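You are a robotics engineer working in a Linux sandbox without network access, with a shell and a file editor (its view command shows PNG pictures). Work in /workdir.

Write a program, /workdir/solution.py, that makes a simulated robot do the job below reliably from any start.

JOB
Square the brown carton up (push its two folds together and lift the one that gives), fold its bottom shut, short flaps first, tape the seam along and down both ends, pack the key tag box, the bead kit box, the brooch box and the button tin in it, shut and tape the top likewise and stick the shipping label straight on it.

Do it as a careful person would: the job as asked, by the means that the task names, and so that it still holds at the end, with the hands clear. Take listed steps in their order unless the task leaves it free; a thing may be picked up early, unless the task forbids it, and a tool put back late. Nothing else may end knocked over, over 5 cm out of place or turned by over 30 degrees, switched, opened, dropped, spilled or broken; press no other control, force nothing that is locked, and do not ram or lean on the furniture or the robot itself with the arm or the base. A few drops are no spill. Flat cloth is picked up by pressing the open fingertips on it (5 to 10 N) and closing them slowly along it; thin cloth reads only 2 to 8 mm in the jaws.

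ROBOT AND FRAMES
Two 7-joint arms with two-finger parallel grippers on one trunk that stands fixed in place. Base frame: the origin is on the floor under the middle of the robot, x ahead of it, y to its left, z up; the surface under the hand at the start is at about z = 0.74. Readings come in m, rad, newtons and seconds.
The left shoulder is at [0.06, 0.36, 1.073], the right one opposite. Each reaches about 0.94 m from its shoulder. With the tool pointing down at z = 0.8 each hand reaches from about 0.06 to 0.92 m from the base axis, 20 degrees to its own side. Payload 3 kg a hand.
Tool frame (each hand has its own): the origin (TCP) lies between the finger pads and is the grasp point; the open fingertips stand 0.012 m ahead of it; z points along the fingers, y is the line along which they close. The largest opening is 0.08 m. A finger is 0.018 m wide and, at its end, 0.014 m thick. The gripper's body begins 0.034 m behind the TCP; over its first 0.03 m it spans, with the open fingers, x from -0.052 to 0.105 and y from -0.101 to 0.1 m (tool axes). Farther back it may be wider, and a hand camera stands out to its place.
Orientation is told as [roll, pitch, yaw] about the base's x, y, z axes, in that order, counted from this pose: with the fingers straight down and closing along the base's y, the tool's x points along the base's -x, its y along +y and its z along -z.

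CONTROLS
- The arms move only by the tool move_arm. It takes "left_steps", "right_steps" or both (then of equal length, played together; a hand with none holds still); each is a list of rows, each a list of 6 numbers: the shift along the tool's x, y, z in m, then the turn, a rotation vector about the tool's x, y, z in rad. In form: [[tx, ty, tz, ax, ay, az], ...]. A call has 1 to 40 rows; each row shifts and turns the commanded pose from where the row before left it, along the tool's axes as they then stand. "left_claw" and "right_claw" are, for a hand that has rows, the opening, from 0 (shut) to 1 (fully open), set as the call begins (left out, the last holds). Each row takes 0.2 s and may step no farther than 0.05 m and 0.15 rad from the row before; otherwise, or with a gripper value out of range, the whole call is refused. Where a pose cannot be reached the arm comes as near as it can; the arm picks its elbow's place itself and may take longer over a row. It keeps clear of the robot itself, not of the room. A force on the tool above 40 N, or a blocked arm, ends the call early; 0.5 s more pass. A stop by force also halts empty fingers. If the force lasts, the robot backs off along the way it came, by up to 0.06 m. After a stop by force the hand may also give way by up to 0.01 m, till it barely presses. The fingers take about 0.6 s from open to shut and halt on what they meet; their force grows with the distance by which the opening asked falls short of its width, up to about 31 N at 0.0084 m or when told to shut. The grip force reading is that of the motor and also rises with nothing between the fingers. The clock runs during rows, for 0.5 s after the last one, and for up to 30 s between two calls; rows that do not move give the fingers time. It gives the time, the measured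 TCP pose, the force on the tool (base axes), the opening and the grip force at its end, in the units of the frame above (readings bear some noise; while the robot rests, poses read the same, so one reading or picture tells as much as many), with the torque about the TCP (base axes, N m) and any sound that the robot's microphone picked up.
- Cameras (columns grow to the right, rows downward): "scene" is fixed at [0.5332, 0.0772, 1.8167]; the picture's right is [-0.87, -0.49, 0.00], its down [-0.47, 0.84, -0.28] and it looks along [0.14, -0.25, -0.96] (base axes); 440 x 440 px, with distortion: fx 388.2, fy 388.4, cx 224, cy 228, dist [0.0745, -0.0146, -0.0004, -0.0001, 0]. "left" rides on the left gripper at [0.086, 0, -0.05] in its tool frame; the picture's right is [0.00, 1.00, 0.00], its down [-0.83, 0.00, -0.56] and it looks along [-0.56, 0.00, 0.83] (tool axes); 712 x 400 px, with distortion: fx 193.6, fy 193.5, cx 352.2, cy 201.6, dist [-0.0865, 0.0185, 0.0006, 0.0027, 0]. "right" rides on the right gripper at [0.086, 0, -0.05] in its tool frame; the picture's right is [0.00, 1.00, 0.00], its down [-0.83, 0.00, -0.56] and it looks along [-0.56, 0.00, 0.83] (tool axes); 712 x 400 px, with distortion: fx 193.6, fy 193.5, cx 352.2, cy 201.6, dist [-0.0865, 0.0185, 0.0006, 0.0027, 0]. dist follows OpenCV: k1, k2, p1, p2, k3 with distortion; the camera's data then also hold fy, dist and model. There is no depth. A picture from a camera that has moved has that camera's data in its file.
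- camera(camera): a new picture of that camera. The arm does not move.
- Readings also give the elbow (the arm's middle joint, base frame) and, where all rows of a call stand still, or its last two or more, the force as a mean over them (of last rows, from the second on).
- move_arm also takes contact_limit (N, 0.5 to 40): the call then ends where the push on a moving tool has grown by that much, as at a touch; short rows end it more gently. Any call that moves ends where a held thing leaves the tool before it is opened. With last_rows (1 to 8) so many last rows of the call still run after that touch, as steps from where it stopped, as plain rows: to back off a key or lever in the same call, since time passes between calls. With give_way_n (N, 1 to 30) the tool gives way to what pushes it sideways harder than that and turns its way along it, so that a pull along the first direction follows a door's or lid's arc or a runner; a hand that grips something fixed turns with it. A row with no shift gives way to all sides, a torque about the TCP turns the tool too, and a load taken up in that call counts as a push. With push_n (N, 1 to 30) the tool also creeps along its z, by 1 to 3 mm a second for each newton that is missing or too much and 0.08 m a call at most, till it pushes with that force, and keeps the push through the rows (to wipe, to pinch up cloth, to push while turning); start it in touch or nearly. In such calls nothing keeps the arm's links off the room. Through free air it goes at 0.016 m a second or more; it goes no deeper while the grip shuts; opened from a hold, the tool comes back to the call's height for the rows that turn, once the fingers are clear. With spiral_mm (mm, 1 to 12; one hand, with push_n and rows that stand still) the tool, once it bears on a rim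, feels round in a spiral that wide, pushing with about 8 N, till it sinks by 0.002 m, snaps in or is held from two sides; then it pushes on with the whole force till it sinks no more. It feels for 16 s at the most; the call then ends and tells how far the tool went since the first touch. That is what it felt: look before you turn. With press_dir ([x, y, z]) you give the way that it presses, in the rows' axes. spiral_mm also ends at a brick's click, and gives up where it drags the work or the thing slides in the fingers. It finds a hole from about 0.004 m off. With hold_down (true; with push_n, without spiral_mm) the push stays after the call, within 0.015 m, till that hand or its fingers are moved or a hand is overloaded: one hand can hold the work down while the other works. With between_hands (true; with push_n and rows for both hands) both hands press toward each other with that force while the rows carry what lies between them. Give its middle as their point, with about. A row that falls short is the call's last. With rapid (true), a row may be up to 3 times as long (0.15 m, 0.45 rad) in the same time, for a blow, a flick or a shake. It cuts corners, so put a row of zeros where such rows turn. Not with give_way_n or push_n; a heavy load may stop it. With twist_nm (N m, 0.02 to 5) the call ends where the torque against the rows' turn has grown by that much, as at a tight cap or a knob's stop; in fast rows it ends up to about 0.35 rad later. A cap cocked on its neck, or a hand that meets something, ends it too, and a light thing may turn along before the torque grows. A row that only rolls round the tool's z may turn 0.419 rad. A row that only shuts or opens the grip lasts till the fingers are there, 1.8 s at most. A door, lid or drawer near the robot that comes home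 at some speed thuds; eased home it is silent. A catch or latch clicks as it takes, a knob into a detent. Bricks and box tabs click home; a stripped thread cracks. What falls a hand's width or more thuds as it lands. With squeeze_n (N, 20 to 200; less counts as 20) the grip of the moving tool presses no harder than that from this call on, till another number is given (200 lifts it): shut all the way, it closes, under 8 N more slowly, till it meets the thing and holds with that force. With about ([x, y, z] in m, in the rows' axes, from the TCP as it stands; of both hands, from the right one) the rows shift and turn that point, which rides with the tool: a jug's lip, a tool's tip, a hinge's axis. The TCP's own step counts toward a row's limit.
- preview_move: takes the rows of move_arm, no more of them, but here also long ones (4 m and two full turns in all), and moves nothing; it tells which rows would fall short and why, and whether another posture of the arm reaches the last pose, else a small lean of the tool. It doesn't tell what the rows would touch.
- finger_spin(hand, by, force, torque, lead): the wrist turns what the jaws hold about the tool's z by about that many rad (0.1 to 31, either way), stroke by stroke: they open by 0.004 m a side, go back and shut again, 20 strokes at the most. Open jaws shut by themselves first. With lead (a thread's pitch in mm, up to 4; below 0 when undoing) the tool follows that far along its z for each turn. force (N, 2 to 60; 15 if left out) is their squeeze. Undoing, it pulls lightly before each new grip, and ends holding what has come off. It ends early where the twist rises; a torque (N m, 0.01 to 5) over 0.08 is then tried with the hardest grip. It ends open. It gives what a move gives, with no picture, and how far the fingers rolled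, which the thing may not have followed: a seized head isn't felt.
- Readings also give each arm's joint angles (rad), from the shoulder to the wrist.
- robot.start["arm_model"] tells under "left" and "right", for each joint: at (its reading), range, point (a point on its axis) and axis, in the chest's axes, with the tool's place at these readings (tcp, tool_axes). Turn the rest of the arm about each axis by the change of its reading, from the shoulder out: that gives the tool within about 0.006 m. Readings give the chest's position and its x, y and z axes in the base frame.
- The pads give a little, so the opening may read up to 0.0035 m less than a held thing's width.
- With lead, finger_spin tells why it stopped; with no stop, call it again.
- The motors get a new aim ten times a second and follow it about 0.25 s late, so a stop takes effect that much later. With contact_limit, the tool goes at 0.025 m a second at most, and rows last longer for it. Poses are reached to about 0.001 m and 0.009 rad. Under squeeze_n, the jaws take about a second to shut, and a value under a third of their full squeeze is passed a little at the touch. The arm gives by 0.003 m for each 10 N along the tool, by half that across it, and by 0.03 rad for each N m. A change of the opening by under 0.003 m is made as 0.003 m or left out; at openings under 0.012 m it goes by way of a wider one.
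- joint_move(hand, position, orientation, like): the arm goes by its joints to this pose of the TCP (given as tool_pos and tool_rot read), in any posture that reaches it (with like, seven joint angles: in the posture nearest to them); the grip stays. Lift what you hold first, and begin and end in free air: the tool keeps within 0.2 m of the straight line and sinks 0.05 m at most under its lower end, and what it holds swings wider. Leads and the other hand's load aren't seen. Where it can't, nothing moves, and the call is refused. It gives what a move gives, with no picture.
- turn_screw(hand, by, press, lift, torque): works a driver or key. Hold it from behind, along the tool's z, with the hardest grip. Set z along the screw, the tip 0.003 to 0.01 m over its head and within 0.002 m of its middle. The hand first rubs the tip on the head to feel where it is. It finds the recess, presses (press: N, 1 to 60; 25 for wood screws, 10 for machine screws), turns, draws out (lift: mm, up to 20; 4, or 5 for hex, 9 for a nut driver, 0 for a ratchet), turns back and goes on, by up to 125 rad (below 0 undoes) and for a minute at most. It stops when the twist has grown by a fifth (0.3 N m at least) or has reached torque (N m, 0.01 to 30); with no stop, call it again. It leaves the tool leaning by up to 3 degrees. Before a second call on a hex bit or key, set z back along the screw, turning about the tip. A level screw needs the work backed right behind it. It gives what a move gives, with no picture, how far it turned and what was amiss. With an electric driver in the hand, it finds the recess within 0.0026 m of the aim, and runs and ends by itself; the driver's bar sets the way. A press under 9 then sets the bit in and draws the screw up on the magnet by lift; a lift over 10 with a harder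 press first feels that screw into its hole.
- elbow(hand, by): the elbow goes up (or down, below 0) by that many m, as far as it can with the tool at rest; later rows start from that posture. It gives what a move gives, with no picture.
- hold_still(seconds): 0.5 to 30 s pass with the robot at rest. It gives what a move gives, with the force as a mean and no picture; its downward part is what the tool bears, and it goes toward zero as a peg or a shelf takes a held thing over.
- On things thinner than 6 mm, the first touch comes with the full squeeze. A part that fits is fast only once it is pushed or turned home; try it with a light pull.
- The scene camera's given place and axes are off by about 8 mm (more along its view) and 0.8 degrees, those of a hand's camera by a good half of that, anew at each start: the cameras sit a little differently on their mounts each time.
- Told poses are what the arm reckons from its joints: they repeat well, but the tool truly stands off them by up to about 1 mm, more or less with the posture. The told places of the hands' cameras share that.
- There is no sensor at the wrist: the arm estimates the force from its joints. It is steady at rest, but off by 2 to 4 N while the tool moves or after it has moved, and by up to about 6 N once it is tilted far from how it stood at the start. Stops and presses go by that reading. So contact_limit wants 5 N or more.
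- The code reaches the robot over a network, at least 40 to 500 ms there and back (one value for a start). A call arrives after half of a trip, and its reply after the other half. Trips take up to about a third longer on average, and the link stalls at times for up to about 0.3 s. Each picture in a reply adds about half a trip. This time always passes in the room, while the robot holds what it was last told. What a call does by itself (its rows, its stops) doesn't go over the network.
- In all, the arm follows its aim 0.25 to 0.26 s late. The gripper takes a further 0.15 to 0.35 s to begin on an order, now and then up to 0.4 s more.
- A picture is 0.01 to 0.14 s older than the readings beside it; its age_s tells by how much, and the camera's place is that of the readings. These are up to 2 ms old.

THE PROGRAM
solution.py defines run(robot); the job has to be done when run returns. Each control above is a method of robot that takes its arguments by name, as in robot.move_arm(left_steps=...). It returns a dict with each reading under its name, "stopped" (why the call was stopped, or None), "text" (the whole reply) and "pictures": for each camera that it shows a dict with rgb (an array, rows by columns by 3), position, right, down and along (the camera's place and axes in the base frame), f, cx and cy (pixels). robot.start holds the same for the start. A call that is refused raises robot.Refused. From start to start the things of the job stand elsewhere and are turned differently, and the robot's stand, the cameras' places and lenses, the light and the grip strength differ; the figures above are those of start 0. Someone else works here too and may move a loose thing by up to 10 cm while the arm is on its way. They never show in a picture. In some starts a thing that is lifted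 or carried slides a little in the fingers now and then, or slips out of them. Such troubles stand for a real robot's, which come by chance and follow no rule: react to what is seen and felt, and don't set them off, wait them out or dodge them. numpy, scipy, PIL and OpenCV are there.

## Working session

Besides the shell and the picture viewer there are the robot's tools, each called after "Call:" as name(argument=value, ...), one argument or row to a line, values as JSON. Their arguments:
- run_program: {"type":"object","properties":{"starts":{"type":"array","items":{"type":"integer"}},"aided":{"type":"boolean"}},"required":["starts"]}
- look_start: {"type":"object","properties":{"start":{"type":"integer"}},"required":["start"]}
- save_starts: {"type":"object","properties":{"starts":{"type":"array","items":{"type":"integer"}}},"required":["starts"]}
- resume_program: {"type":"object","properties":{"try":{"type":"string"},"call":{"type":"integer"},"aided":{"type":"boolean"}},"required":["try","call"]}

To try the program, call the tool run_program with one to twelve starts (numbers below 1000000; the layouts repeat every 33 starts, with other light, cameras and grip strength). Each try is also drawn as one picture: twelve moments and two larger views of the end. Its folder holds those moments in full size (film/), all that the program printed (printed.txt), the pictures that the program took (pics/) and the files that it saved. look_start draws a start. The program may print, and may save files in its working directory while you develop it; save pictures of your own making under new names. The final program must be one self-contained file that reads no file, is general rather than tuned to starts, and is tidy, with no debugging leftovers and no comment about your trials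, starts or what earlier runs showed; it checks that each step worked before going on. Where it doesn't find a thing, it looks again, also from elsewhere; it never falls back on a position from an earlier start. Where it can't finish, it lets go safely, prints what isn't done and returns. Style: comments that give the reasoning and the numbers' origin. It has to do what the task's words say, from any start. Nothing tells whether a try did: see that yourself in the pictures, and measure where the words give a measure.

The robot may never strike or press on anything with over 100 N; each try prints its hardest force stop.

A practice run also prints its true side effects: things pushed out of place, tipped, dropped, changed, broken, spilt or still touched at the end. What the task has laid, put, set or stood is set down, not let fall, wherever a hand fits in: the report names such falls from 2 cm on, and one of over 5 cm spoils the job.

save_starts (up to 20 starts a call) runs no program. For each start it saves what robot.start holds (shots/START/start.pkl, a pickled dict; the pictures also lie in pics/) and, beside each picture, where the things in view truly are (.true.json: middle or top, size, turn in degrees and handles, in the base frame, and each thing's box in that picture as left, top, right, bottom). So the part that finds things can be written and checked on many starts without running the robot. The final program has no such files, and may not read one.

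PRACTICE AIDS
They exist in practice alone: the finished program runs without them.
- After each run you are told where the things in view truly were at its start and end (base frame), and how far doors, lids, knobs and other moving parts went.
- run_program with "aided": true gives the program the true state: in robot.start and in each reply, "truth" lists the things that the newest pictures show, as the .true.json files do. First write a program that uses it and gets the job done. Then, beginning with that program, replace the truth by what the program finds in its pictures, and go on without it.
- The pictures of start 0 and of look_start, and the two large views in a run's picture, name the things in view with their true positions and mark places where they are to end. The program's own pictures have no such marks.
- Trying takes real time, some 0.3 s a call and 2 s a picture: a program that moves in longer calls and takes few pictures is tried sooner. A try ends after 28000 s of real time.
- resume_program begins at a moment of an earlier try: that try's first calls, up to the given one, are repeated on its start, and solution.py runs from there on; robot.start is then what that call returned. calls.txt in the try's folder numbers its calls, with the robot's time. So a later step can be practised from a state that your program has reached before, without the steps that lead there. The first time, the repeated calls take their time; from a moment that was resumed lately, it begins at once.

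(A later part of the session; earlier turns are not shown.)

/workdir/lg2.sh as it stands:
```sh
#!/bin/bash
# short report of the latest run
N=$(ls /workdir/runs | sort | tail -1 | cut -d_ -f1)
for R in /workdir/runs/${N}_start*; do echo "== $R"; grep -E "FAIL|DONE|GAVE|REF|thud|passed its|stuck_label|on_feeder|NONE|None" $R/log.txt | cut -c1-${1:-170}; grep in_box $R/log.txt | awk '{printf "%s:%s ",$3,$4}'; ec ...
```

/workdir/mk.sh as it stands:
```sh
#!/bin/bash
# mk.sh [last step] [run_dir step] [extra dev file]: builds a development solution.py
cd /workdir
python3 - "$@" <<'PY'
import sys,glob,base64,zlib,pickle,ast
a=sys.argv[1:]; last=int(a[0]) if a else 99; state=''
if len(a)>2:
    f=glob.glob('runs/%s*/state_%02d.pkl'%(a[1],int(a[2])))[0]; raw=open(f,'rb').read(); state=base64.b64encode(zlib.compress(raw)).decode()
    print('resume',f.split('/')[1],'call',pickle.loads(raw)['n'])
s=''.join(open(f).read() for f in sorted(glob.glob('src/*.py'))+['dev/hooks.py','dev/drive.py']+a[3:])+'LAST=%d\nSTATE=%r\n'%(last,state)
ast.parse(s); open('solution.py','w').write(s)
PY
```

```bash
cd /workdir; ./mk.sh; wc solution.py; cat dev/drive.py | head -140; cp -r src old/src_120
```

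```text
  2071  14292 115892 solution.py
import base64, zlib, traceback, sys
P=None; RECORD=[]; SUP=[0]; USE_TRUTH=False
def _wrapfit():
    global fit
    f=fit
    def g(*a,**k):
        r=f(*a,**k); SUP[0]=r[1]; return r
    fit=g
_wrapfit()
_picture=Job.picture
def picture(self,hand):
    v=_picture(self,hand); v.n=P.n; v.k=P.k-1; v.truth={n:P.truth[n] for n in P.fresh}; return v
Job.picture=picture
def seen_truth(views):
    T={}
    for v in views: T.update(getattr(v,'truth',{}))
    return T
def record(name,views,args,res):
    RECORD.append(dict(name=name,ordinals=[getattr(v,'k',0) for v in views],pics=[(getattr(v,'n',0),v.hand) for v in views],mounts={h:m.copy() for h,m in views[0].mounts.items()},tables={v.hand:v.table for v in views},args=args,res=res,truth=seen_truth(views)))
    pickle.dump(RECORD,open('record.pkl','wb'))
def errtext(F,c,yaw,per):
    if F is None: return 'NONE s%.2f'%SUP[0]
    return 'e %.1f %.1f %.1f s%.2f'%(*(1000*(F[:2,3]-np.array(c[:2]))),wrap(heading(F[:3,0])-yaw,per),SUP[0])
def rigid(fname,truthof):
    f=globals()[fname]
    def g(views,table,*a,**k):
        F=f(views,table,*a,**k); t=truthof(seen_truth(views),*a); record(fname,views,(a,k),F)
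        log('  SEE#%d'%P.n,fname[5:],*a,'at',None if F is None else np.round(np.r_[F[:2,3],heading(F[:3,0])],3),errtext(F,*t) if t else 's%.2f'%SUP[0])
        return F
    globals()[fname]=g
def t_flat(T):
    if 'brown carton' in T: t=T['brown carton']; return at(level(*t['centre'],t['yaw']),(0.075,0,0)),t['yaw'],360
def t_named(n,add=0,per=360):
    return lambda T:(T[n]['centre'],T[n]['yaw']+add,per) if n in T else None
rigid('find_flat',t_flat); rigid('find_gun',t_named('red tape gun')); rigid('find_label',t_named('shipping label',90))
rigid('find_good',lambda T,n:t_named(n,90*('brooch' in n),180 if 'tin' not in n else 1e-3)(T))
_ffg=find_fallen_gun
def find_fallen_gun(views,table):
    F=_ffg(views,table); record('find_fallen_gun',views,(table,),F); t=seen_truth(views).get('red tape gun')
    log('  SEE#%d'%P.n,'fallen','NONE' if F is None else '%s ypr %s'%(fmt(np.round(F[:3,3],3)),fmt(np.round(Rotation.from_matrix(F[:3,:3]).as_euler('ZYX',degrees=True)))),'s%.2f'%SUP[0],'true',t and (t['centre'],t['yaw'],t['tilt']))
    return F
_way_home=Job.way_home
def way_home(self,gun,turning):
    p=_way_home(self,gun,turning)
    if p is None: log('  PLAN none')
    else:
        g=inv(gun)@p[1]; L=inv(self.gun)@p[-2]@inv(g); log('  PLAN grip',np.round(g[:3,3],3),'z',np.round(g[:3,2],2),'laid ypr',np.round(Rotation.from_matrix(L[:3,:3]).as_euler('ZYX',degrees=True)))
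    return p
Job.way_home=way_home
def t_box(T,guess):
    c={n:np.array(T[n]['centre']) for n in ('brown carton','back wall','left wall','right wall') if n in T}
    if 'brown carton' in c and 'back wall' in c: m=(c['brown carton']+c['back wall'])/2
    elif 'left wall' in c and 'right wall' in c: m=(c['left wall']+c['right wall'])/2
    else: return None
    u=np.array(T['back wall']['pivot'])-c['back wall'] if 'back wall' in T else turn(UP,T['brown carton']['yaw'])[:,0] if 'brown carton' in T else c['right wall']-c['left wall']
    g=heading(guess[:3,0]); B=level(*m,g+wrap(heading(u)-g,180)); fl={}
    for n,t in T.items():
        if n.endswith('flap'):
            p=at(inv(B),t['pivot'])
            if p[2]>0.03: fl[max(FLAPS,key=lambda f:np.dot(FLAPS[f],p[:2]/(END,SIDE)))]=t['now']
    walls=[T[n]['now'] for n in ('left wall','back wall','right wall') if n in T]
    return B,[fl.get(f,np.nan) for f in FLAPS],walls
_find_carton=find_carton
def find_carton(views,frame_of,guess,upper,lower):
    res=_find_carton(views,frame_of,guess,upper,lower); t=t_box(seen_truth(views),guess); lying=frame_of(guess,0)[2,2]<0.5
    record('find_carton',views,(lying,guess,np.array(upper),lower),res); upper=upper[0]
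    out='NONE s%.2f'%SUP[0] if res is None else 'at %s skew %.0f flaps %s'%(fmt(np.round(np.r_[res[0][:2,3],heading(res[0][:3,0])],3)),res[1],fmt(np.round(res[2])))
    if t:
        B,fl,walls=t; out+=' '+errtext(None if res is None else res[0],B[:3,3],heading(B[:3,0]),180)+' true z%.3f %s walls %s'%(B[2,3],fmt(np.round(fl)),fmt(np.round(walls)))
        if USE_TRUTH:
            good=level(*B[:2,3],guess[2,3],heading(B[:3,0]))
            if res is None or distance(res[0],good)>0.004 or angle_between(res[0],good)>3: out+=' USED TRUTH'; res=(good,0,np.array(upper,float))
            if not lying: res=(res[0],res[1],np.where(np.isfinite(fl),fl,upper))
    elif res is not None: out+=' s%.2f'%SUP[0]
    log('  SEE#%d'%P.n,'tube' if lying else 'box',out)
    return res
def logged(fname,text):
    f=globals()[fname]
    def g(view,*a):
        r=f(view,*a); V=[view] if isinstance(view,View) else list(view); record(fname,V,a,r); log('  CHECK#%d'%P.n,fname,text(view,r,*a)); return r
    globals()[fname]=g
def _t(views,r,box,end):
    points = at(box, [[(end * x, y, TOP) for x in sweep(0, 0.1, 0.01)] for y in (-0.008, 0.008, -0.05, 0.05)])
    reds = [view.read(view.tint[..., 0], view.pixels(points)) for view in views]
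    return '%d %s share %.2f'%(end,r,np.any([red[:2] > red[2:] + 0.07 for red in reds], 0).mean())
logged('taped',_t)
logged('in_box',lambda view,r,box,name:'%s %d'%(name[:4],r))
logged('on_feeder',lambda view,r,label:'%s %.2f'%(r,np.nanmedian(view.read(view.light,view.pixels(at(label,[[(x,y,0) for x in sweep(-0.02,0.05,0.005)] for y in sweep(-0.03,0.03,0.005)]))))))
logged('find_stuck_label',lambda V,r,goal:'NONE s%.2f'%SUP[0] if r is None else 'off %s %.1f s%.2f'%(fmt(np.round((inv(goal)@r)[:2,3],3)),heading((inv(goal)@r)[:3,0]),SUP[0]))
_run_tape=Job.run_tape
def gun_in_hand(self,tag):
    P.camera(camera='right')
    if 'red tape gun' in P.fresh:
        t=P.truth['red tape gun']; G=self.arms.measured('right')@inv(GUN_GRIP)
        log('  INHAND#%d'%P.n,tag,np.round(1000*at(inv(G),t['centre']),1),'tilt',t['tilt'],'told %.1f'%np.degrees(np.arccos(G[2,2])))
def run_tape(self):
    gun_in_hand(self,'before'); _run_tape(self); gun_in_hand(self,'after')
Job.run_tape=run_tape
def save_state(job,k):
    d={n:v for n,v in job.__dict__.items() if n not in ('robot','arms','views')}
    pickle.dump(dict(job=d,tables=[v.table for v in job.views.values()],aim=job.arms.aim,now={k:v for k,v in job.arms.now.items() if k not in('pictures','truth')},n=P.n,step=k),open('state_%02d.pkl'%k,'wb'))
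def restore(robot):
    global P
    S=pickle.loads(zlib.decompress(base64.b64decode(STATE))) if STATE else None
    P=Proxy(robot,S['n'] if S else 0)
    if S:
        job=Job.__new__(Job); job.__dict__.update(dict(leaflet=[],former=[],inside={},gun_state='at home',missed=[])); job.__dict__.update(S['job']); job.robot=P; P.start=S['now']; job.arms=Arms(P); job.arms.aim=S['aim']; job.arms.fixtures=job.fixtures() if S['step'] else []; job.__dict__.setdefault('needed',work_points()+(*job.site,0))
        job.views={h:type('V',(),dict(table=t)) for h,t in zip(HANDS,S['tables'])}
        for h in HANDS: job.picture(h)
    else: job=Job(P)
    return job,S
def run(robot):
    job,S=restore(robot)
    for k,(name,step) in enumerate(job.steps()):
        if S and k<S['step'] or k>LAST: continue
        save_state(job,k); log('STEP',k,name,'call',P.n,'t%.0f'%job.arms.now['time_s'],'site',job.site)
        def watched():
            try: step()
            except Exception as e:
                log('FAILED',name,repr(e)[:120],' < '.join('%s:%d'%(f.name,f.lineno) for f in traceback.extract_tb(e.__traceback__)[::-1][:5])); P.tell('scene'); FAILS.extend([k]*(not isinstance(e,Slipped)))
                if FAILS.count(k)>=GIVE_UP or not isinstance(e,Trouble): raise SystemError(repr(e)[:100])
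                raise
        try:
            if not job.attempt(name,watched): log('GAVE UP'); return
        except SystemError as e:
            log('GAVE UP'); print('GAVE UP',name,e); return
        if k==0: log('  mounts',*[np.round(m*(1e3,1e3,1e3,57.3,57.3,57.3),2) for m in job.mounts.values()],'front %.3f'%job.front,*[np.round(np.r_[at(F,(-.15,0,-.2))[:2],h[1]],3) for F,h in job.leaflet])
    save_state(job,min(k,LAST)+1); log('DONE t%.0f'%job.arms.now['time_s'])
FAILS=[]; GIVE_UP=3
def print(*a,**k):
    import builtins
    builtins.print(*([x[:110] if isinstance(x,str) else x for x in a] if 'file' not in k else a),**k)
```

Call:
run_program(
  starts=[5,6,8,10,12,14],
  aided=true,
)

```text
start 5: the program ran to its end; ended at 1197 s after 524 calls; force stops 3, the hardest at 48 N; side effects: none; picture: runs/121_start5/film.png
truly, at the start (base frame, m): brown carton middle [0.66, -0.056, 0.742], turned -68.0 degrees; key tag box middle [0.61, 0.17, 0.754], turned -15.0 degrees; brown carton inside top [0.619, -0.073, 0.818], turned -68.0 degrees; bead kit box middle [0.768, 0.143, 0.757], turned 32.0 degrees; brooch box middle [0.655, 0.369, 0.756], turned 38.0 degrees; button tin middle [0.668, 0.25, 0.754], turned 3.0 degrees; shipping label middle [0.882, 0.167, 0.815], turned -104.0 degrees; brown carton back bottom flap middle [0.636, -0.229, 0.751], turned to 0.0 degrees (shut 90.0, open 0.0); brown carton back wall middle [0.718, -0.195, 0.751], turned to 178.0 degrees (shut 90.0, open 0.0); brown carton front bottom flap middle [0.578, -0.09, 0.742], turned to 0.0 degrees (shut 90.0, open 0.0); brown carton back top flap middle [0.8, -0.161, 0.751], turned to 0.0 degrees (shut 90.0, open 0.0); brown carton left bottom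 flap middle [0.569, -0.056, 0.748], turned to 0.0 degrees (shut 90.0, open 0.0); brown carton left wall middle [0.647, -0.024, 0.748], turned to 2.0 degrees (shut 90.0, open 0.0); red tape gun middle [0.711, -0.383, 0.769], turned 10.0 degrees; brown carton front top flap middle [0.743, -0.022, 0.742], turned to 0.0 degrees (shut 90.0, open 0.0); brown carton left top flap middle [0.726, 0.009, 0.748], turned to 0.0 degrees (shut 90.0, open 0.0)
truly, at the end (base frame, m): brown carton middle [0.454, 0.012, 0.792], turned 81.0 degrees; key tag box middle [0.561, 0.005, 0.791], turned -9.0 degrees; brooch box middle [0.488, 0.013, 0.759], turned 81.0 degrees; button tin middle [0.491, 0.014, 0.789], turned -9.0 degrees; shipping label middle [0.882, 0.167, 0.815], turned -104.0 degrees; brown carton back top flap middle [0.605, -0.011, 0.881], turned to 1.0 degrees (shut 90.0, open 0.0); brown carton left top flap middle [0.517, -0.081, 0.864], turned to 50.3 degrees (shut 90.0, open 0.0); brown carton right top flap middle [0.541, 0.073, 0.842], turned to 86.4 degrees (shut 90.0, open 0.0); brown carton back wall middle [0.606, -0.011, 0.792], turned to 90.2 degrees (shut 90.0, open 0.0); brown carton front top flap middle [0.442, 0.014, 0.879], turned to -18.0 degrees (shut 90.0, open 0.0); brown carton left wall middle [0.512, -0.11, 0.792], turned to 89.8 degrees (shut 90.0, open 0.0); brown carton right wall middle [0.547, 0.111, 0.792], turned to 89.8 degrees (shut 90.0, open 0.0); brown carton back bottom flap middle [0.568, -0.005, 0.742], turned to 90.0 degrees (shut 90.0, open 0.0); brown carton left bottom flap middle [0.518, -0.072, 0.745], turned to 89.7 degrees (shut 90.0, open 0.0); brown carton right bottom flap middle [0.541, 0.073, 0.745], turned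 to 89.7 degrees (shut 90.0, open 0.0); brown carton front bottom flap middle [0.491, 0.006, 0.742], turned to 90.0 degrees (shut 90.0, open 0.0)
truly, parts that move: brown carton back bottom flap turns from 90 (shut) to 0 (open) degrees: 0 at the start, -1.3 to 90.3 on the way, 90 at the end; brown carton back wall turns from 90 (shut) to 0 (open) degrees: 178 at the start, 45 to 178 on the way, 90.2 at the end; brown carton front bottom flap turns from 90 (shut) to 0 (open) degrees: 0 at the start, 0 to 90.3 on the way, 90 at the end; brown carton back top flap turns from 90 (shut) to 0 (open) degrees: 0 at the start, -0.8 to 2.9 on the way, 1 at the end; brown carton left bottom flap turns from 90 (shut) to 0 (open) degrees: 0 at the start, 0 to 149 on the way, 89.7 at the end; brown carton left wall turns from 90 (shut) to 0 (open) degrees: 2 at the start, 2 to 135 on the way, 89.8 at the end; brown carton front top flap turns from 90 (shut) to 0 (open) degrees: 0 at the start, -128.4 to 2.7 on the way, -18 at the end; brown carton left top flap turns from 90 (shut) to 0 (open) degrees: 0 at the start, 0 to 89.5 on the way, 50.3 at the end
Trouble in folding the top: stopped in row 9 (right hand): the force on the tool passed its limit at 47 N (the
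Trouble in folding the top: stopped in row 9 (right hand): the force on the tool passed its limit at 47 N (the
GAVE UP folding the top Trouble('stopped in row 8 (right hand): the force on the tool passed its limit at 48 N (the readings

start 6: the program ran to its end; ended at 1704 s after 792 calls; force stops 0; side effects: none; picture: runs/121_start6/film.png
truly, at the start (base frame, m): brown carton middle [0.589, -0.212, 0.742], turned -79.0 degrees; key tag box middle [0.69, -0.015, 0.754], turned 26.0 degrees; brown carton inside top [0.545, -0.221, 0.818], turned -79.0 degrees; bead kit box middle [0.508, 0.109, 0.757], turned -82.0 degrees; brooch box middle [0.595, 0.21, 0.756], turned 49.0 degrees; button tin middle [0.521, -0.004, 0.754], turned 141.0 degrees; shipping label middle [0.805, 0.056, 0.815], turned -75.0 degrees; brown carton back wall middle [0.617, -0.359, 0.751], turned to 178.0 degrees (shut 90.0, open 0.0); brown carton back bottom flap middle [0.53, -0.376, 0.751], turned to 0.0 degrees (shut 90.0, open 0.0); brown carton back top flap middle [0.704, -0.343, 0.751], turned to 0.0 degrees (shut 90.0, open 0.0); brown carton left wall middle [0.582, -0.178, 0.748], turned to 2.0 degrees (shut 90.0, open 0.0); brown carton front bottom flap middle [0.501, -0.229, 0.742], turned to 0.0 degrees (shut 90.0, open 0.0); brown carton left bottom flap middle [0.498, -0.194, 0.748], turned to 0.0 degrees (shut 90.0, open 0.0); brown carton front top flap middle [0.676, -0.196, 0.742], turned to 0.0 degrees (shut 90.0, open 0.0); brown carton left top flap middle [0.665, -0.162, 0.748], turned to 0.0 degrees (shut 90.0, open 0.0); label feeder middle [0.83, 0.062, 0.777], turned -75.0 degrees
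truly, at the end (base frame, m): brown carton middle [0.628, -0.077, 0.792], turned -39.0 degrees; shipping label middle [0.559, -0.165, 0.845], turned -129.0 degrees
truly, parts that move: brown carton back wall turns from 90 (shut) to 0 (open) degrees: 178 at the start, 45 to 178 on the way, 90 at the end; brown carton back bottom flap turns from 90 (shut) to 0 (open) degrees: 0 at the start, -1 to 90.3 on the way, 90 at the end; brown carton back top flap turns from 90 (shut) to 0 (open) degrees: 0 at the start, -0.5 to 90.3 on the way, 90.2 at the end; brown carton left wall turns from 90 (shut) to 0 (open) degrees: 2 at the start, 2 to 135 on the way, 90 at the end; brown carton front bottom flap turns from 90 (shut) to 0 (open) degrees: 0 at the start, 0 to 90.3 on the way, 90 at the end; brown carton left bottom flap turns from 90 (shut) to 0 (open) degrees: 0 at the start, 0 to 148.6 on the way, 89.7 at the end; brown carton front top flap turns from 90 (shut) to 0 (open) degrees: 0 at the start, -127 to 90.4 on the way, 90.2 at the end; brown carton left top flap turns from 90 (shut) to 0 (open) degrees: 0 at the start, -0.4 to 145.4 on the way, 89.9 at the end
Trouble in making room: what was held has left the hand
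Trouble in taping the bottom: the right hand feels nothing where the carton should be

start 8: the program ran to its end; ended at 178 s after 101 calls; force stops 1, the hardest at 42 N; side effects: none; picture: runs/121_start8/film.png
truly, at the start (base frame, m): brown carton middle [0.568, -0.082, 0.742], turned -78.0 degrees; key tag box middle [0.42, 0.081, 0.754], turned 98.0 degrees; brown carton inside top [0.525, -0.091, 0.818], turned -78.0 degrees; bead kit box middle [0.473, 0.211, 0.757], turned -25.0 degrees; brooch box middle [0.612, 0.276, 0.756], turned -90.0 degrees; button tin middle [0.563, 0.095, 0.754], turned -68.0 degrees; shipping label middle [0.762, 0.05, 0.815], turned -62.0 degrees; brown carton back wall middle [0.598, -0.229, 0.751], turned to 178.0 degrees (shut 90.0, open 0.0); brown carton back top flap middle [0.686, -0.211, 0.751], turned to 0.0 degrees (shut 90.0, open 0.0); brown carton back bottom flap middle [0.511, -0.247, 0.751], turned to 0.0 degrees (shut 90.0, open 0.0); brown carton left wall middle [0.561, -0.048, 0.748], turned to 2.0 degrees (shut 90.0, open 0.0); brown carton front top flap middle [0.655, -0.065, 0.742], turned to 0.0 degrees (shut 90.0, open 0.0); brown carton left top flap middle [0.645, -0.031, 0.748], turned to 0.0 degrees (shut 90.0, open 0.0); brown carton front bottom flap middle [0.481, -0.1, 0.742], turned to 0.0 degrees (shut 90.0, open 0.0); brown carton left bottom flap middle [0.478, -0.065, 0.748], turned to 0.0 degrees (shut 90.0, open 0.0); label feeder middle [0.785, 0.062, 0.777], turned -62.0 degrees
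truly, at the end (base frame, m): brown carton middle [0.546, -0.075, 0.742], turned -87.0 degrees; key tag box middle [0.508, 0.299, 0.754], turned -180.0 degrees; brown carton inside top [0.502, -0.077, 0.818], turned -87.0 degrees; bead kit box middle [0.473, 0.211, 0.757], turned -25.0 degrees; brooch box middle [0.612, 0.276, 0.756], turned -90.0 degrees; button tin middle [0.67, 0.2, 0.754], turned -66.0 degrees; shipping label middle [0.762, 0.05, 0.815], turned -62.0 degrees; brown carton back bottom flap middle [0.465, -0.228, 0.761], turned to 0.0 degrees (shut 90.0, open 0.0); brown carton back wall middle [0.554, -0.224, 0.761], turned to 174.1 degrees (shut 90.0, open 0.0); brown carton right wall middle [0.556, -0.26, 0.749], turned to 5.9 degrees (shut 90.0, open 0.0); brown carton left bottom flap middle [0.46, -0.044, 0.753], turned to 0.0 degrees (shut 90.0, open 0.0); brown carton front bottom flap middle [0.458, -0.079, 0.742], turned to 0.0 degrees (shut 90.0, open 0.0); brown carton back top flap middle [0.643, -0.219, 0.761], turned to 0.0 degrees (shut 90.0, open 0.0); brown carton left wall middle [0.545, -0.039, 0.753], turned to 5.9 degrees (shut 90.0, open 0.0); red tape gun middle [0.699, -0.51, 0.769], turned -3.0 degrees; brown carton left top flap middle [0.629, -0.035, 0.753], turned to 0.0 degrees (shut 90.0, open 0.0)
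truly, parts that move: brown carton back wall turns from 90 (shut) to 0 (open) degrees: 178 at the start, 174.1 to 178 on the way, 174.1 at the end; brown carton back top flap turns from 90 (shut) to 0 (open) degrees: 0 at the start, 0 to 0 on the way, 0 at the end; brown carton back bottom flap turns from 90 (shut) to 0 (open) degrees: 0 at the start, 0 to 0 on the way, 0 at the end; brown carton left wall turns from 90 (shut) to 0 (open) degrees: 2 at the start, 2 to 5.9 on the way, 5.9 at the end; brown carton front top flap turns from 90 (shut) to 0 (open) degrees: 0 at the start, 0 to 0.1 on the way, 0 at the end; brown carton left top flap turns from 90 (shut) to 0 (open) degrees: 0 at the start, 0 to 0 on the way, 0 at the end; brown carton front bottom flap turns from 90 (shut) to 0 (open) degrees: 0 at the start, 0 to 0 on the way, 0 at the end; brown carton left bottom flap turns from 90 (shut) to 0 (open) degrees: 0 at the start, 0 to 0 on the way, 0 at the end
Trouble in squaring the carton up: stopped in row 12 (left hand): the force on the tool passed its limit at 42
Trouble in squaring the carton up: the right arm finds no way
GAVE UP squaring the carton up Hindered('the right arm finds no way')

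start 10: the program ran to its end; ended at 1657 s after 736 calls; force stops 1, the hardest at 40 N; side effects: none; picture: runs/121_start10/film.png
truly, at the start (base frame, m): brown carton middle [0.594, -0.226, 0.742], turned -67.0 degrees; key tag box middle [0.576, -0.011, 0.754], turned 161.0 degrees; brown carton inside top [0.553, -0.244, 0.818], turned -67.0 degrees; bead kit box middle [0.53, 0.211, 0.757], turned -56.0 degrees; brooch box middle [0.671, 0.087, 0.756], turned -18.0 degrees; button tin middle [0.679, -0.012, 0.754], turned -99.0 degrees; shipping label middle [0.814, 0.008, 0.815], turned -76.0 degrees; brown carton back bottom flap middle [0.57, -0.399, 0.751], turned to 0.0 degrees (shut 90.0, open 0.0); brown carton front bottom flap middle [0.512, -0.261, 0.742], turned to 0.0 degrees (shut 90.0, open 0.0); brown carton left bottom flap middle [0.502, -0.227, 0.748], turned to 0.0 degrees (shut 90.0, open 0.0); brown carton back wall middle [0.652, -0.365, 0.751], turned to 178.0 degrees (shut 90.0, open 0.0); label feeder middle [0.839, 0.014, 0.777], turned -76.0 degrees; brown carton left wall middle [0.581, -0.194, 0.748], turned to 2.0 degrees (shut 90.0, open 0.0); brown carton back top flap middle [0.734, -0.331, 0.751], turned to 0.0 degrees (shut 90.0, open 0.0); brown carton front top flap middle [0.676, -0.192, 0.742], turned to 0.0 degrees (shut 90.0, open 0.0); brown carton left top flap middle [0.659, -0.161, 0.748], turned to 0.0 degrees (shut 90.0, open 0.0)
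truly, at the end (base frame, m): brown carton middle [0.61, -0.095, 0.793], turned -39.0 degrees; shipping label middle [0.538, -0.179, 0.845], turned -129.0 degrees
truly, parts that move: brown carton back bottom flap turns from 90 (shut) to 0 (open) degrees: 0 at the start, -0.6 to 90.3 on the way, 90 at the end; brown carton front bottom flap turns from 90 (shut) to 0 (open) degrees: 0 at the start, 0 to 90.3 on the way, 89.9 at the end; brown carton left bottom flap turns from 90 (shut) to 0 (open) degrees: 0 at the start, 0 to 148.9 on the way, 89.7 at the end; brown carton back wall turns from 90 (shut) to 0 (open) degrees: 178 at the start, 45 to 178 on the way, 91 at the end; brown carton left wall turns from 90 (shut) to 0 (open) degrees: 2 at the start, 2 to 135 on the way, 89 at the end; brown carton back top flap turns from 90 (shut) to 0 (open) degrees: 0 at the start, -0.6 to 90.3 on the way, 90.2 at the end; brown carton front top flap turns from 90 (shut) to 0 (open) degrees: 0 at the start, -127.6 to 90.4 on the way, 90.2 at the end; brown carton left top flap turns from 90 (shut) to 0 (open) degrees: 0 at the start, 0 to 145.9 on the way, 89.9 at the end

start 12: the program ran to its end; ended at 1620 s after 694 calls; force stops 0; side effects: none; picture: runs/121_start12/film.png
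truly, at the start (base frame, m): brown carton middle [0.653, -0.021, 0.742], turned -71.0 degrees; key tag box middle [0.553, 0.148, 0.754], turned -172.0 degrees; brown carton inside top [0.611, -0.036, 0.818], turned -71.0 degrees; bead kit box middle [0.56, 0.263, 0.757], turned 106.0 degrees; brooch box middle [0.636, 0.378, 0.756], turned -22.0 degrees; button tin middle [0.652, 0.15, 0.754], turned 110.0 degrees; shipping label middle [0.849, 0.174, 0.815], turned -122.0 degrees; brown carton back bottom flap middle [0.618, -0.192, 0.751], turned to 0.0 degrees (shut 90.0, open 0.0); brown carton back wall middle [0.702, -0.162, 0.751], turned to 178.0 degrees (shut 90.0, open 0.0); brown carton front bottom flap middle [0.569, -0.05, 0.742], turned to 0.0 degrees (shut 90.0, open 0.0); brown carton left bottom flap middle [0.561, -0.016, 0.748], turned to 0.0 degrees (shut 90.0, open 0.0); brown carton left wall middle [0.641, 0.012, 0.748], turned to 2.0 degrees (shut 90.0, open 0.0); brown carton back top flap middle [0.786, -0.133, 0.751], turned to 0.0 degrees (shut 90.0, open 0.0); brown carton front top flap middle [0.737, 0.009, 0.742], turned to 0.0 degrees (shut 90.0, open 0.0); brown carton left top flap middle [0.721, 0.04, 0.748], turned to 0.0 degrees (shut 90.0, open 0.0)
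truly, at the end (base frame, m): brown carton middle [0.626, -0.08, 0.792], turned -39.0 degrees; shipping label middle [0.56, -0.167, 0.845], turned -128.0 degrees
truly, parts that move: brown carton back bottom flap turns from 90 (shut) to 0 (open) degrees: 0 at the start, -1.3 to 90.3 on the way, 90 at the end; brown carton back wall turns from 90 (shut) to 0 (open) degrees: 178 at the start, 45 to 178 on the way, 90.2 at the end; brown carton front bottom flap turns from 90 (shut) to 0 (open) degrees: 0 at the start, 0 to 90.3 on the way, 90 at the end; brown carton left bottom flap turns from 90 (shut) to 0 (open) degrees: 0 at the start, -0.1 to 147 on the way, 89.7 at the end; brown carton left wall turns from 90 (shut) to 0 (open) degrees: 2 at the start, 2 to 135 on the way, 89.8 at the end; brown carton back top flap turns from 90 (shut) to 0 (open) degrees: 0 at the start, -0.9 to 90.3 on the way, 90.2 at the end; brown carton front top flap turns from 90 (shut) to 0 (open) degrees: 0 at the start, -127.5 to 90.3 on the way, 90.2 at the end; brown carton left top flap turns from 90 (shut) to 0 (open) degrees: 0 at the start, 0 to 143.8 on the way, 89.9 at the end

start 14: the program ran to its end; ended at 222 s after 115 calls; force stops 0; side effects: key tag box was let fall 5 cm into its place; picture: runs/121_start14/film.png
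truly, at the start (base frame, m): brown carton middle [0.646, -0.165, 0.742], turned -107.0 degrees; key tag box middle [0.534, 0.022, 0.754], turned 6.0 degrees; brown carton inside top [0.603, -0.152, 0.818], turned -107.0 degrees; bead kit box middle [0.543, 0.127, 0.757], turned -76.0 degrees; brooch box middle [0.668, 0.098, 0.756], turned 91.0 degrees; button tin middle [0.66, 0.017, 0.754], turned -1.0 degrees; shipping label middle [0.775, 0.07, 0.815], turned -53.0 degrees; brown carton back wall middle [0.602, -0.308, 0.751], turned to 178.0 degrees (shut 90.0, open 0.0); brown carton back top flap middle [0.687, -0.334, 0.751], turned to 0.0 degrees (shut 90.0, open 0.0); brown carton back bottom flap middle [0.517, -0.282, 0.751], turned to 0.0 degrees (shut 90.0, open 0.0); brown carton left wall middle [0.656, -0.131, 0.748], turned to 2.0 degrees (shut 90.0, open 0.0); brown carton front top flap middle [0.731, -0.191, 0.742], turned to 0.0 degrees (shut 90.0, open 0.0); brown carton front bottom flap middle [0.561, -0.139, 0.742], turned to 0.0 degrees (shut 90.0, open 0.0); brown carton left top flap middle [0.738, -0.156, 0.748], turned to 0.0 degrees (shut 90.0, open 0.0); brown carton left bottom flap middle [0.575, -0.106, 0.748], turned to 0.0 degrees (shut 90.0, open 0.0); label feeder middle [0.795, 0.086, 0.777], turned -53.0 degrees
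truly, at the end (base frame, m): brown carton middle [0.646, -0.165, 0.742], turned -107.0 degrees; key tag box middle [0.589, 0.039, 0.766], turned 11.0 degrees; brown carton inside top [0.603, -0.152, 0.818], turned -107.0 degrees; bead kit box middle [0.543, 0.127, 0.757], turned -76.0 degrees; brooch box middle [0.668, 0.098, 0.756], turned 91.0 degrees; button tin middle [0.66, 0.017, 0.754], turned 0.0 degrees; shipping label middle [0.775, 0.07, 0.815], turned -53.0 degrees; label feeder middle [0.795, 0.086, 0.777], turned -53.0 degrees; brown carton left bottom flap middle [0.575, -0.106, 0.748], turned to 0.0 degrees (shut 90.0, open 0.0)
truly, parts that move: brown carton back wall turns from 90 (shut) to 0 (open) degrees: 178 at the start, 178 to 178 on the way, 178 at the end; brown carton back top flap turns from 90 (shut) to 0 (open) degrees: 0 at the start, 0 to 0 on the way, 0 at the end; brown carton back bottom flap turns from 90 (shut) to 0 (open) degrees: 0 at the start, 0 to 0 on the way, 0 at the end; brown carton left wall turns from 90 (shut) to 0 (open) degrees: 2 at the start, 2 to 2 on the way, 2 at the end; brown carton front top flap turns from 90 (shut) to 0 (open) degrees: 0 at the start, 0 to 0 on the way, 0 at the end; brown carton front bottom flap turns from 90 (shut) to 0 (open) degrees: 0 at the start, 0 to 0 on the way, 0 at the end; brown carton left top flap turns from 90 (shut) to 0 (open) degrees: 0 at the start, 0 to 0 on the way, 0 at the end; brown carton left bottom flap turns from 90 (shut) to 0 (open) degrees: 0 at the start, 0 to 0 on the way, 0 at the end
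Trouble in making room: what was held has left the hand
Trouble in making room: the key tag box does not stay in place
Trouble in making room: the key tag box does not stay in place
GAVE UP making room Trouble('the key tag box does not stay in place')
```

```bash
cd /workdir; ./lg2.sh 200
```

```text
== /workdir/runs/121_start10
#709 t1586  L [0.77 -0.003 0.837] F[1.5 0 2.1] w0.0003 q[0.01 1.1 0.76 1.4 -1.88 0.94 0.28] >> stopped in row 1 (left hand): the force on the tool passed its limit at 40 N (the readings are from after
  CHECK#711 on_feeder False 0.40
  CHECK#733 find_stuck_label off [-0.003 -0.003] 0.5 s0.56
DONE t1657
bead:0 broo:5 key:0 butt:913 bead:905 broo:323 key:0 butt:261 broo:1220 key:0 butt:248 key:1095 butt:502 butt:1650 
0.09 0.09 0.27 1.00 1.00 1.00 0.00 0.09 0.27 1.00 1.00 1.00 
[-1.9 1.5 -2.1] tilt 89 [-1.1 0.7 -1.4] tilt 90 [0.2 1.2 -1.4] tilt 90 [0.4 1.1 -1.4] tilt 90 [0.7 1.4 -1.6] tilt 90 [-0 1.7 -1] tilt 90 [0.4 1 -2.1] tilt 90 [-0.3 1.3 -1.1] tilt 90 
0 19 82 109 124 175 327 369 492 542 686 
== /workdir/runs/121_start12
  CHECK#672 on_feeder False 0.44
  CHECK#692 find_stuck_label off [0.002 -0.001] 1.3 s0.80
DONE t1620
bead:0 broo:0 key:0 butt:0 bead:1013 broo:210 key:0 butt:5 broo:1008 key:0 butt:0 key:1123 butt:42 butt:1043 
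0.09 0.09 0.27 1.00 1.00 1.00 0.05 0.00 0.27 1.00 1.00 1.00 
[1.8 0.9 -0.9] tilt 90 [0.8 1 -0.6] tilt 90 [1.1 0.9 -0.1] tilt 90 [1.1 0.4 0.2] tilt 89 [-0.3 0.9 -1.3] tilt 90 [-0.8 1.3 -1.7] tilt 90 [0.6 1.1 -0.3] tilt 89 [1.6 -0 -0.1] tilt 89 
0 19 57 82 95 145 291 331 450 501 647 
== /workdir/runs/121_start14
FAILED making room Slipped('what was held has left the hand') arrive:305 < move:290 < put_aside:1408 < make_room:1269 < watched:2055
  SEE#36 good key tag box at None NONE s0.32
  SEE#43 good key tag box at None NONE s0.48
  SEE#49 good key tag box at None NONE s0.45
  SEE#55 good key tag box at None NONE s0.41
FAILED making room Trouble('the key tag box does not stay in place') approach:1157 < pick:1358 < put_aside:1402 < make_room:1269 < watched:2055
  SEE#64 good key tag box at None NONE s0.43
  SEE#70 good key tag box at None NONE s0.48
  SEE#76 good key tag box at None NONE s0.43
  SEE#83 good key tag box at None NONE s0.45
FAILED making room Trouble('the key tag box does not stay in place') approach:1157 < pick:1358 < put_aside:1402 < make_room:1269 < watched:2055
  SEE#92 good key tag box at None NONE s0.43
  SEE#98 good key tag box at None NONE s0.43
  SEE#104 good key tag box at None NONE s0.42
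  SEE#110 good key tag box at None NONE s0.44
FAILED making room Trouble('the key tag box does not stay in place') approach:1157 < pick:1358 < put_aside:1402 < make_room:1269 < watched:2055
GAVE UP



0 19 
== /workdir/runs/121_start5
#495 t1141  R [0.671 -0.018 0.931] F[-0.2 1.3 3] w0.0497 q[0.51 0.59 0.01 1.6 -0.03 0.93 -2.5] >> stopped in row 9 (right hand): the force on the tool passed its limit at 47 N (the readings are from a
FAILED folding the top Trouble('stopped in row 9 (right hand): the force on the tool passed its limit at 47 N (the readings are from after the  arrive:307 < move:290 < stroke:1524 < fold:1512 < watche
#509 t1168  R [0.632 -0.015 0.931] F[1.7 -0.4 5.3] w0.0497 q[0.53 0.5 0.01 1.74 -0.03 0.87 -2.45] >> stopped in row 9 (right hand): the force on the tool passed its limit at 47 N (the readings are fro
FAILED folding the top Trouble('stopped in row 9 (right hand): the force on the tool passed its limit at 47 N (the readings are from after the  arrive:307 < move:290 < stroke:1524 < fold:1512 < watche
#523 t1197  R [0.594 -0.012 0.931] F[2 -1.5 2.6] w0.0499 q[0.57 0.41 0.02 1.88 -0.03 0.82 -2.4] >> stopped in row 8 (right hand): the force on the tool passed its limit at 48 N (the readings are from 
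FAILED folding the top Trouble('stopped in row 8 (right hand): the force on the tool passed its limit at 48 N (the readings are from after the  arrive:307 < move:290 < stroke:1524 < fold:1512 < watche
GAVE UP
bead:0 broo:0 key:0 butt:958 bead:793 broo:491 key:0 butt:278 broo:1177 key:0 butt:250 key:1081 butt:549 butt:1974 
0.05 0.09 0.27 1.00 1.00 1.00 
[3.2 -0.3 -1] tilt 90 [2.4 0.2 -0.6] tilt 90 [1.2 0.6 -0.7] tilt 89 [1.7 -0 -1.1] tilt 90 
0 19 58 83 95 146 296 338 458 
== /workdir/runs/121_start6
FAILED making room Slipped('what was held has left the hand') arrive:305 < move:290 < pick:1363 < put_aside:1402 < make_room:1269
FAILED taping the bottom Trouble('the right hand feels nothing where the carton should be') feel:1172 < run_tape:1637 < run_tape:2034 < tape:1593 < watched:2055
  CHECK#767 on_feeder False 0.38
  CHECK#789 find_stuck_label off [0.001 -0.003] 0.2 s0.73
DONE t1704
bead:0 broo:0 key:0 butt:8 bead:1023 broo:274 key:0 butt:5 broo:1006 key:0 butt:0 key:1043 butt:47 butt:1073 
0.09 0.09 0.32 1.00 1.00 0.18 1.00 1.00 0.00 0.09 0.27 1.00 1.00 1.00 
[2.1 1.2 -0.3] tilt 90 [2.6 1.5 -0.5] tilt 90 [-7.3 0.8 -38.4] tilt 100 [2.9 0.1 -1.9] tilt 90 [2.4 0.7 -2.1] tilt 90 [0.9 1.3 -0.4] tilt 89 [0.5 0.7 -1] tilt 89 [2 1.2 -1.5] tilt 90 [1.3 0.3 -0.7] tilt 90 
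0 19 93 120 135 186 377 420 545 597 742 
== /workdir/runs/121_start8
#71 t137  L [0.546 0.047 0.753] F[0.3 -0.1 -0.4] w0.0397 q[0.47 0.65 0.09 2.06 -0.17 0.45 -0.82] R [0.561 -0.32 0.864] F[1.8 1 0.9] w0.0397 q[-1.03 0.62 1.18 2.28 -1.09 0.98 -0.72] >> stopped in row 1
FAILED squaring the carton up Trouble('stopped in row 12 (left hand): the force on the tool passed its limit at 42 N (the readings are from after the  arrive:307 < move:290 < square_up:1450 < watched:
  REFUSED joint_move it found no way there; nothing moved
  REFUSED joint_move it found no way there; nothing moved
FAILED squaring the carton up Hindered('the right arm finds no way') swing:327 < prepare:387 < prepare_all:397 < approach:1151 < square_up:1427
  REFUSED joint_move it found no way there; nothing moved
  REFUSED joint_move it found no way there; nothing moved
FAILED squaring the carton up Hindered('the right arm finds no way') swing:327 < prepare:387 < prepare_all:397 < approach:1151 < square_up:1427
GAVE UP



0 19 58 
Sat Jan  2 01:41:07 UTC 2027
```

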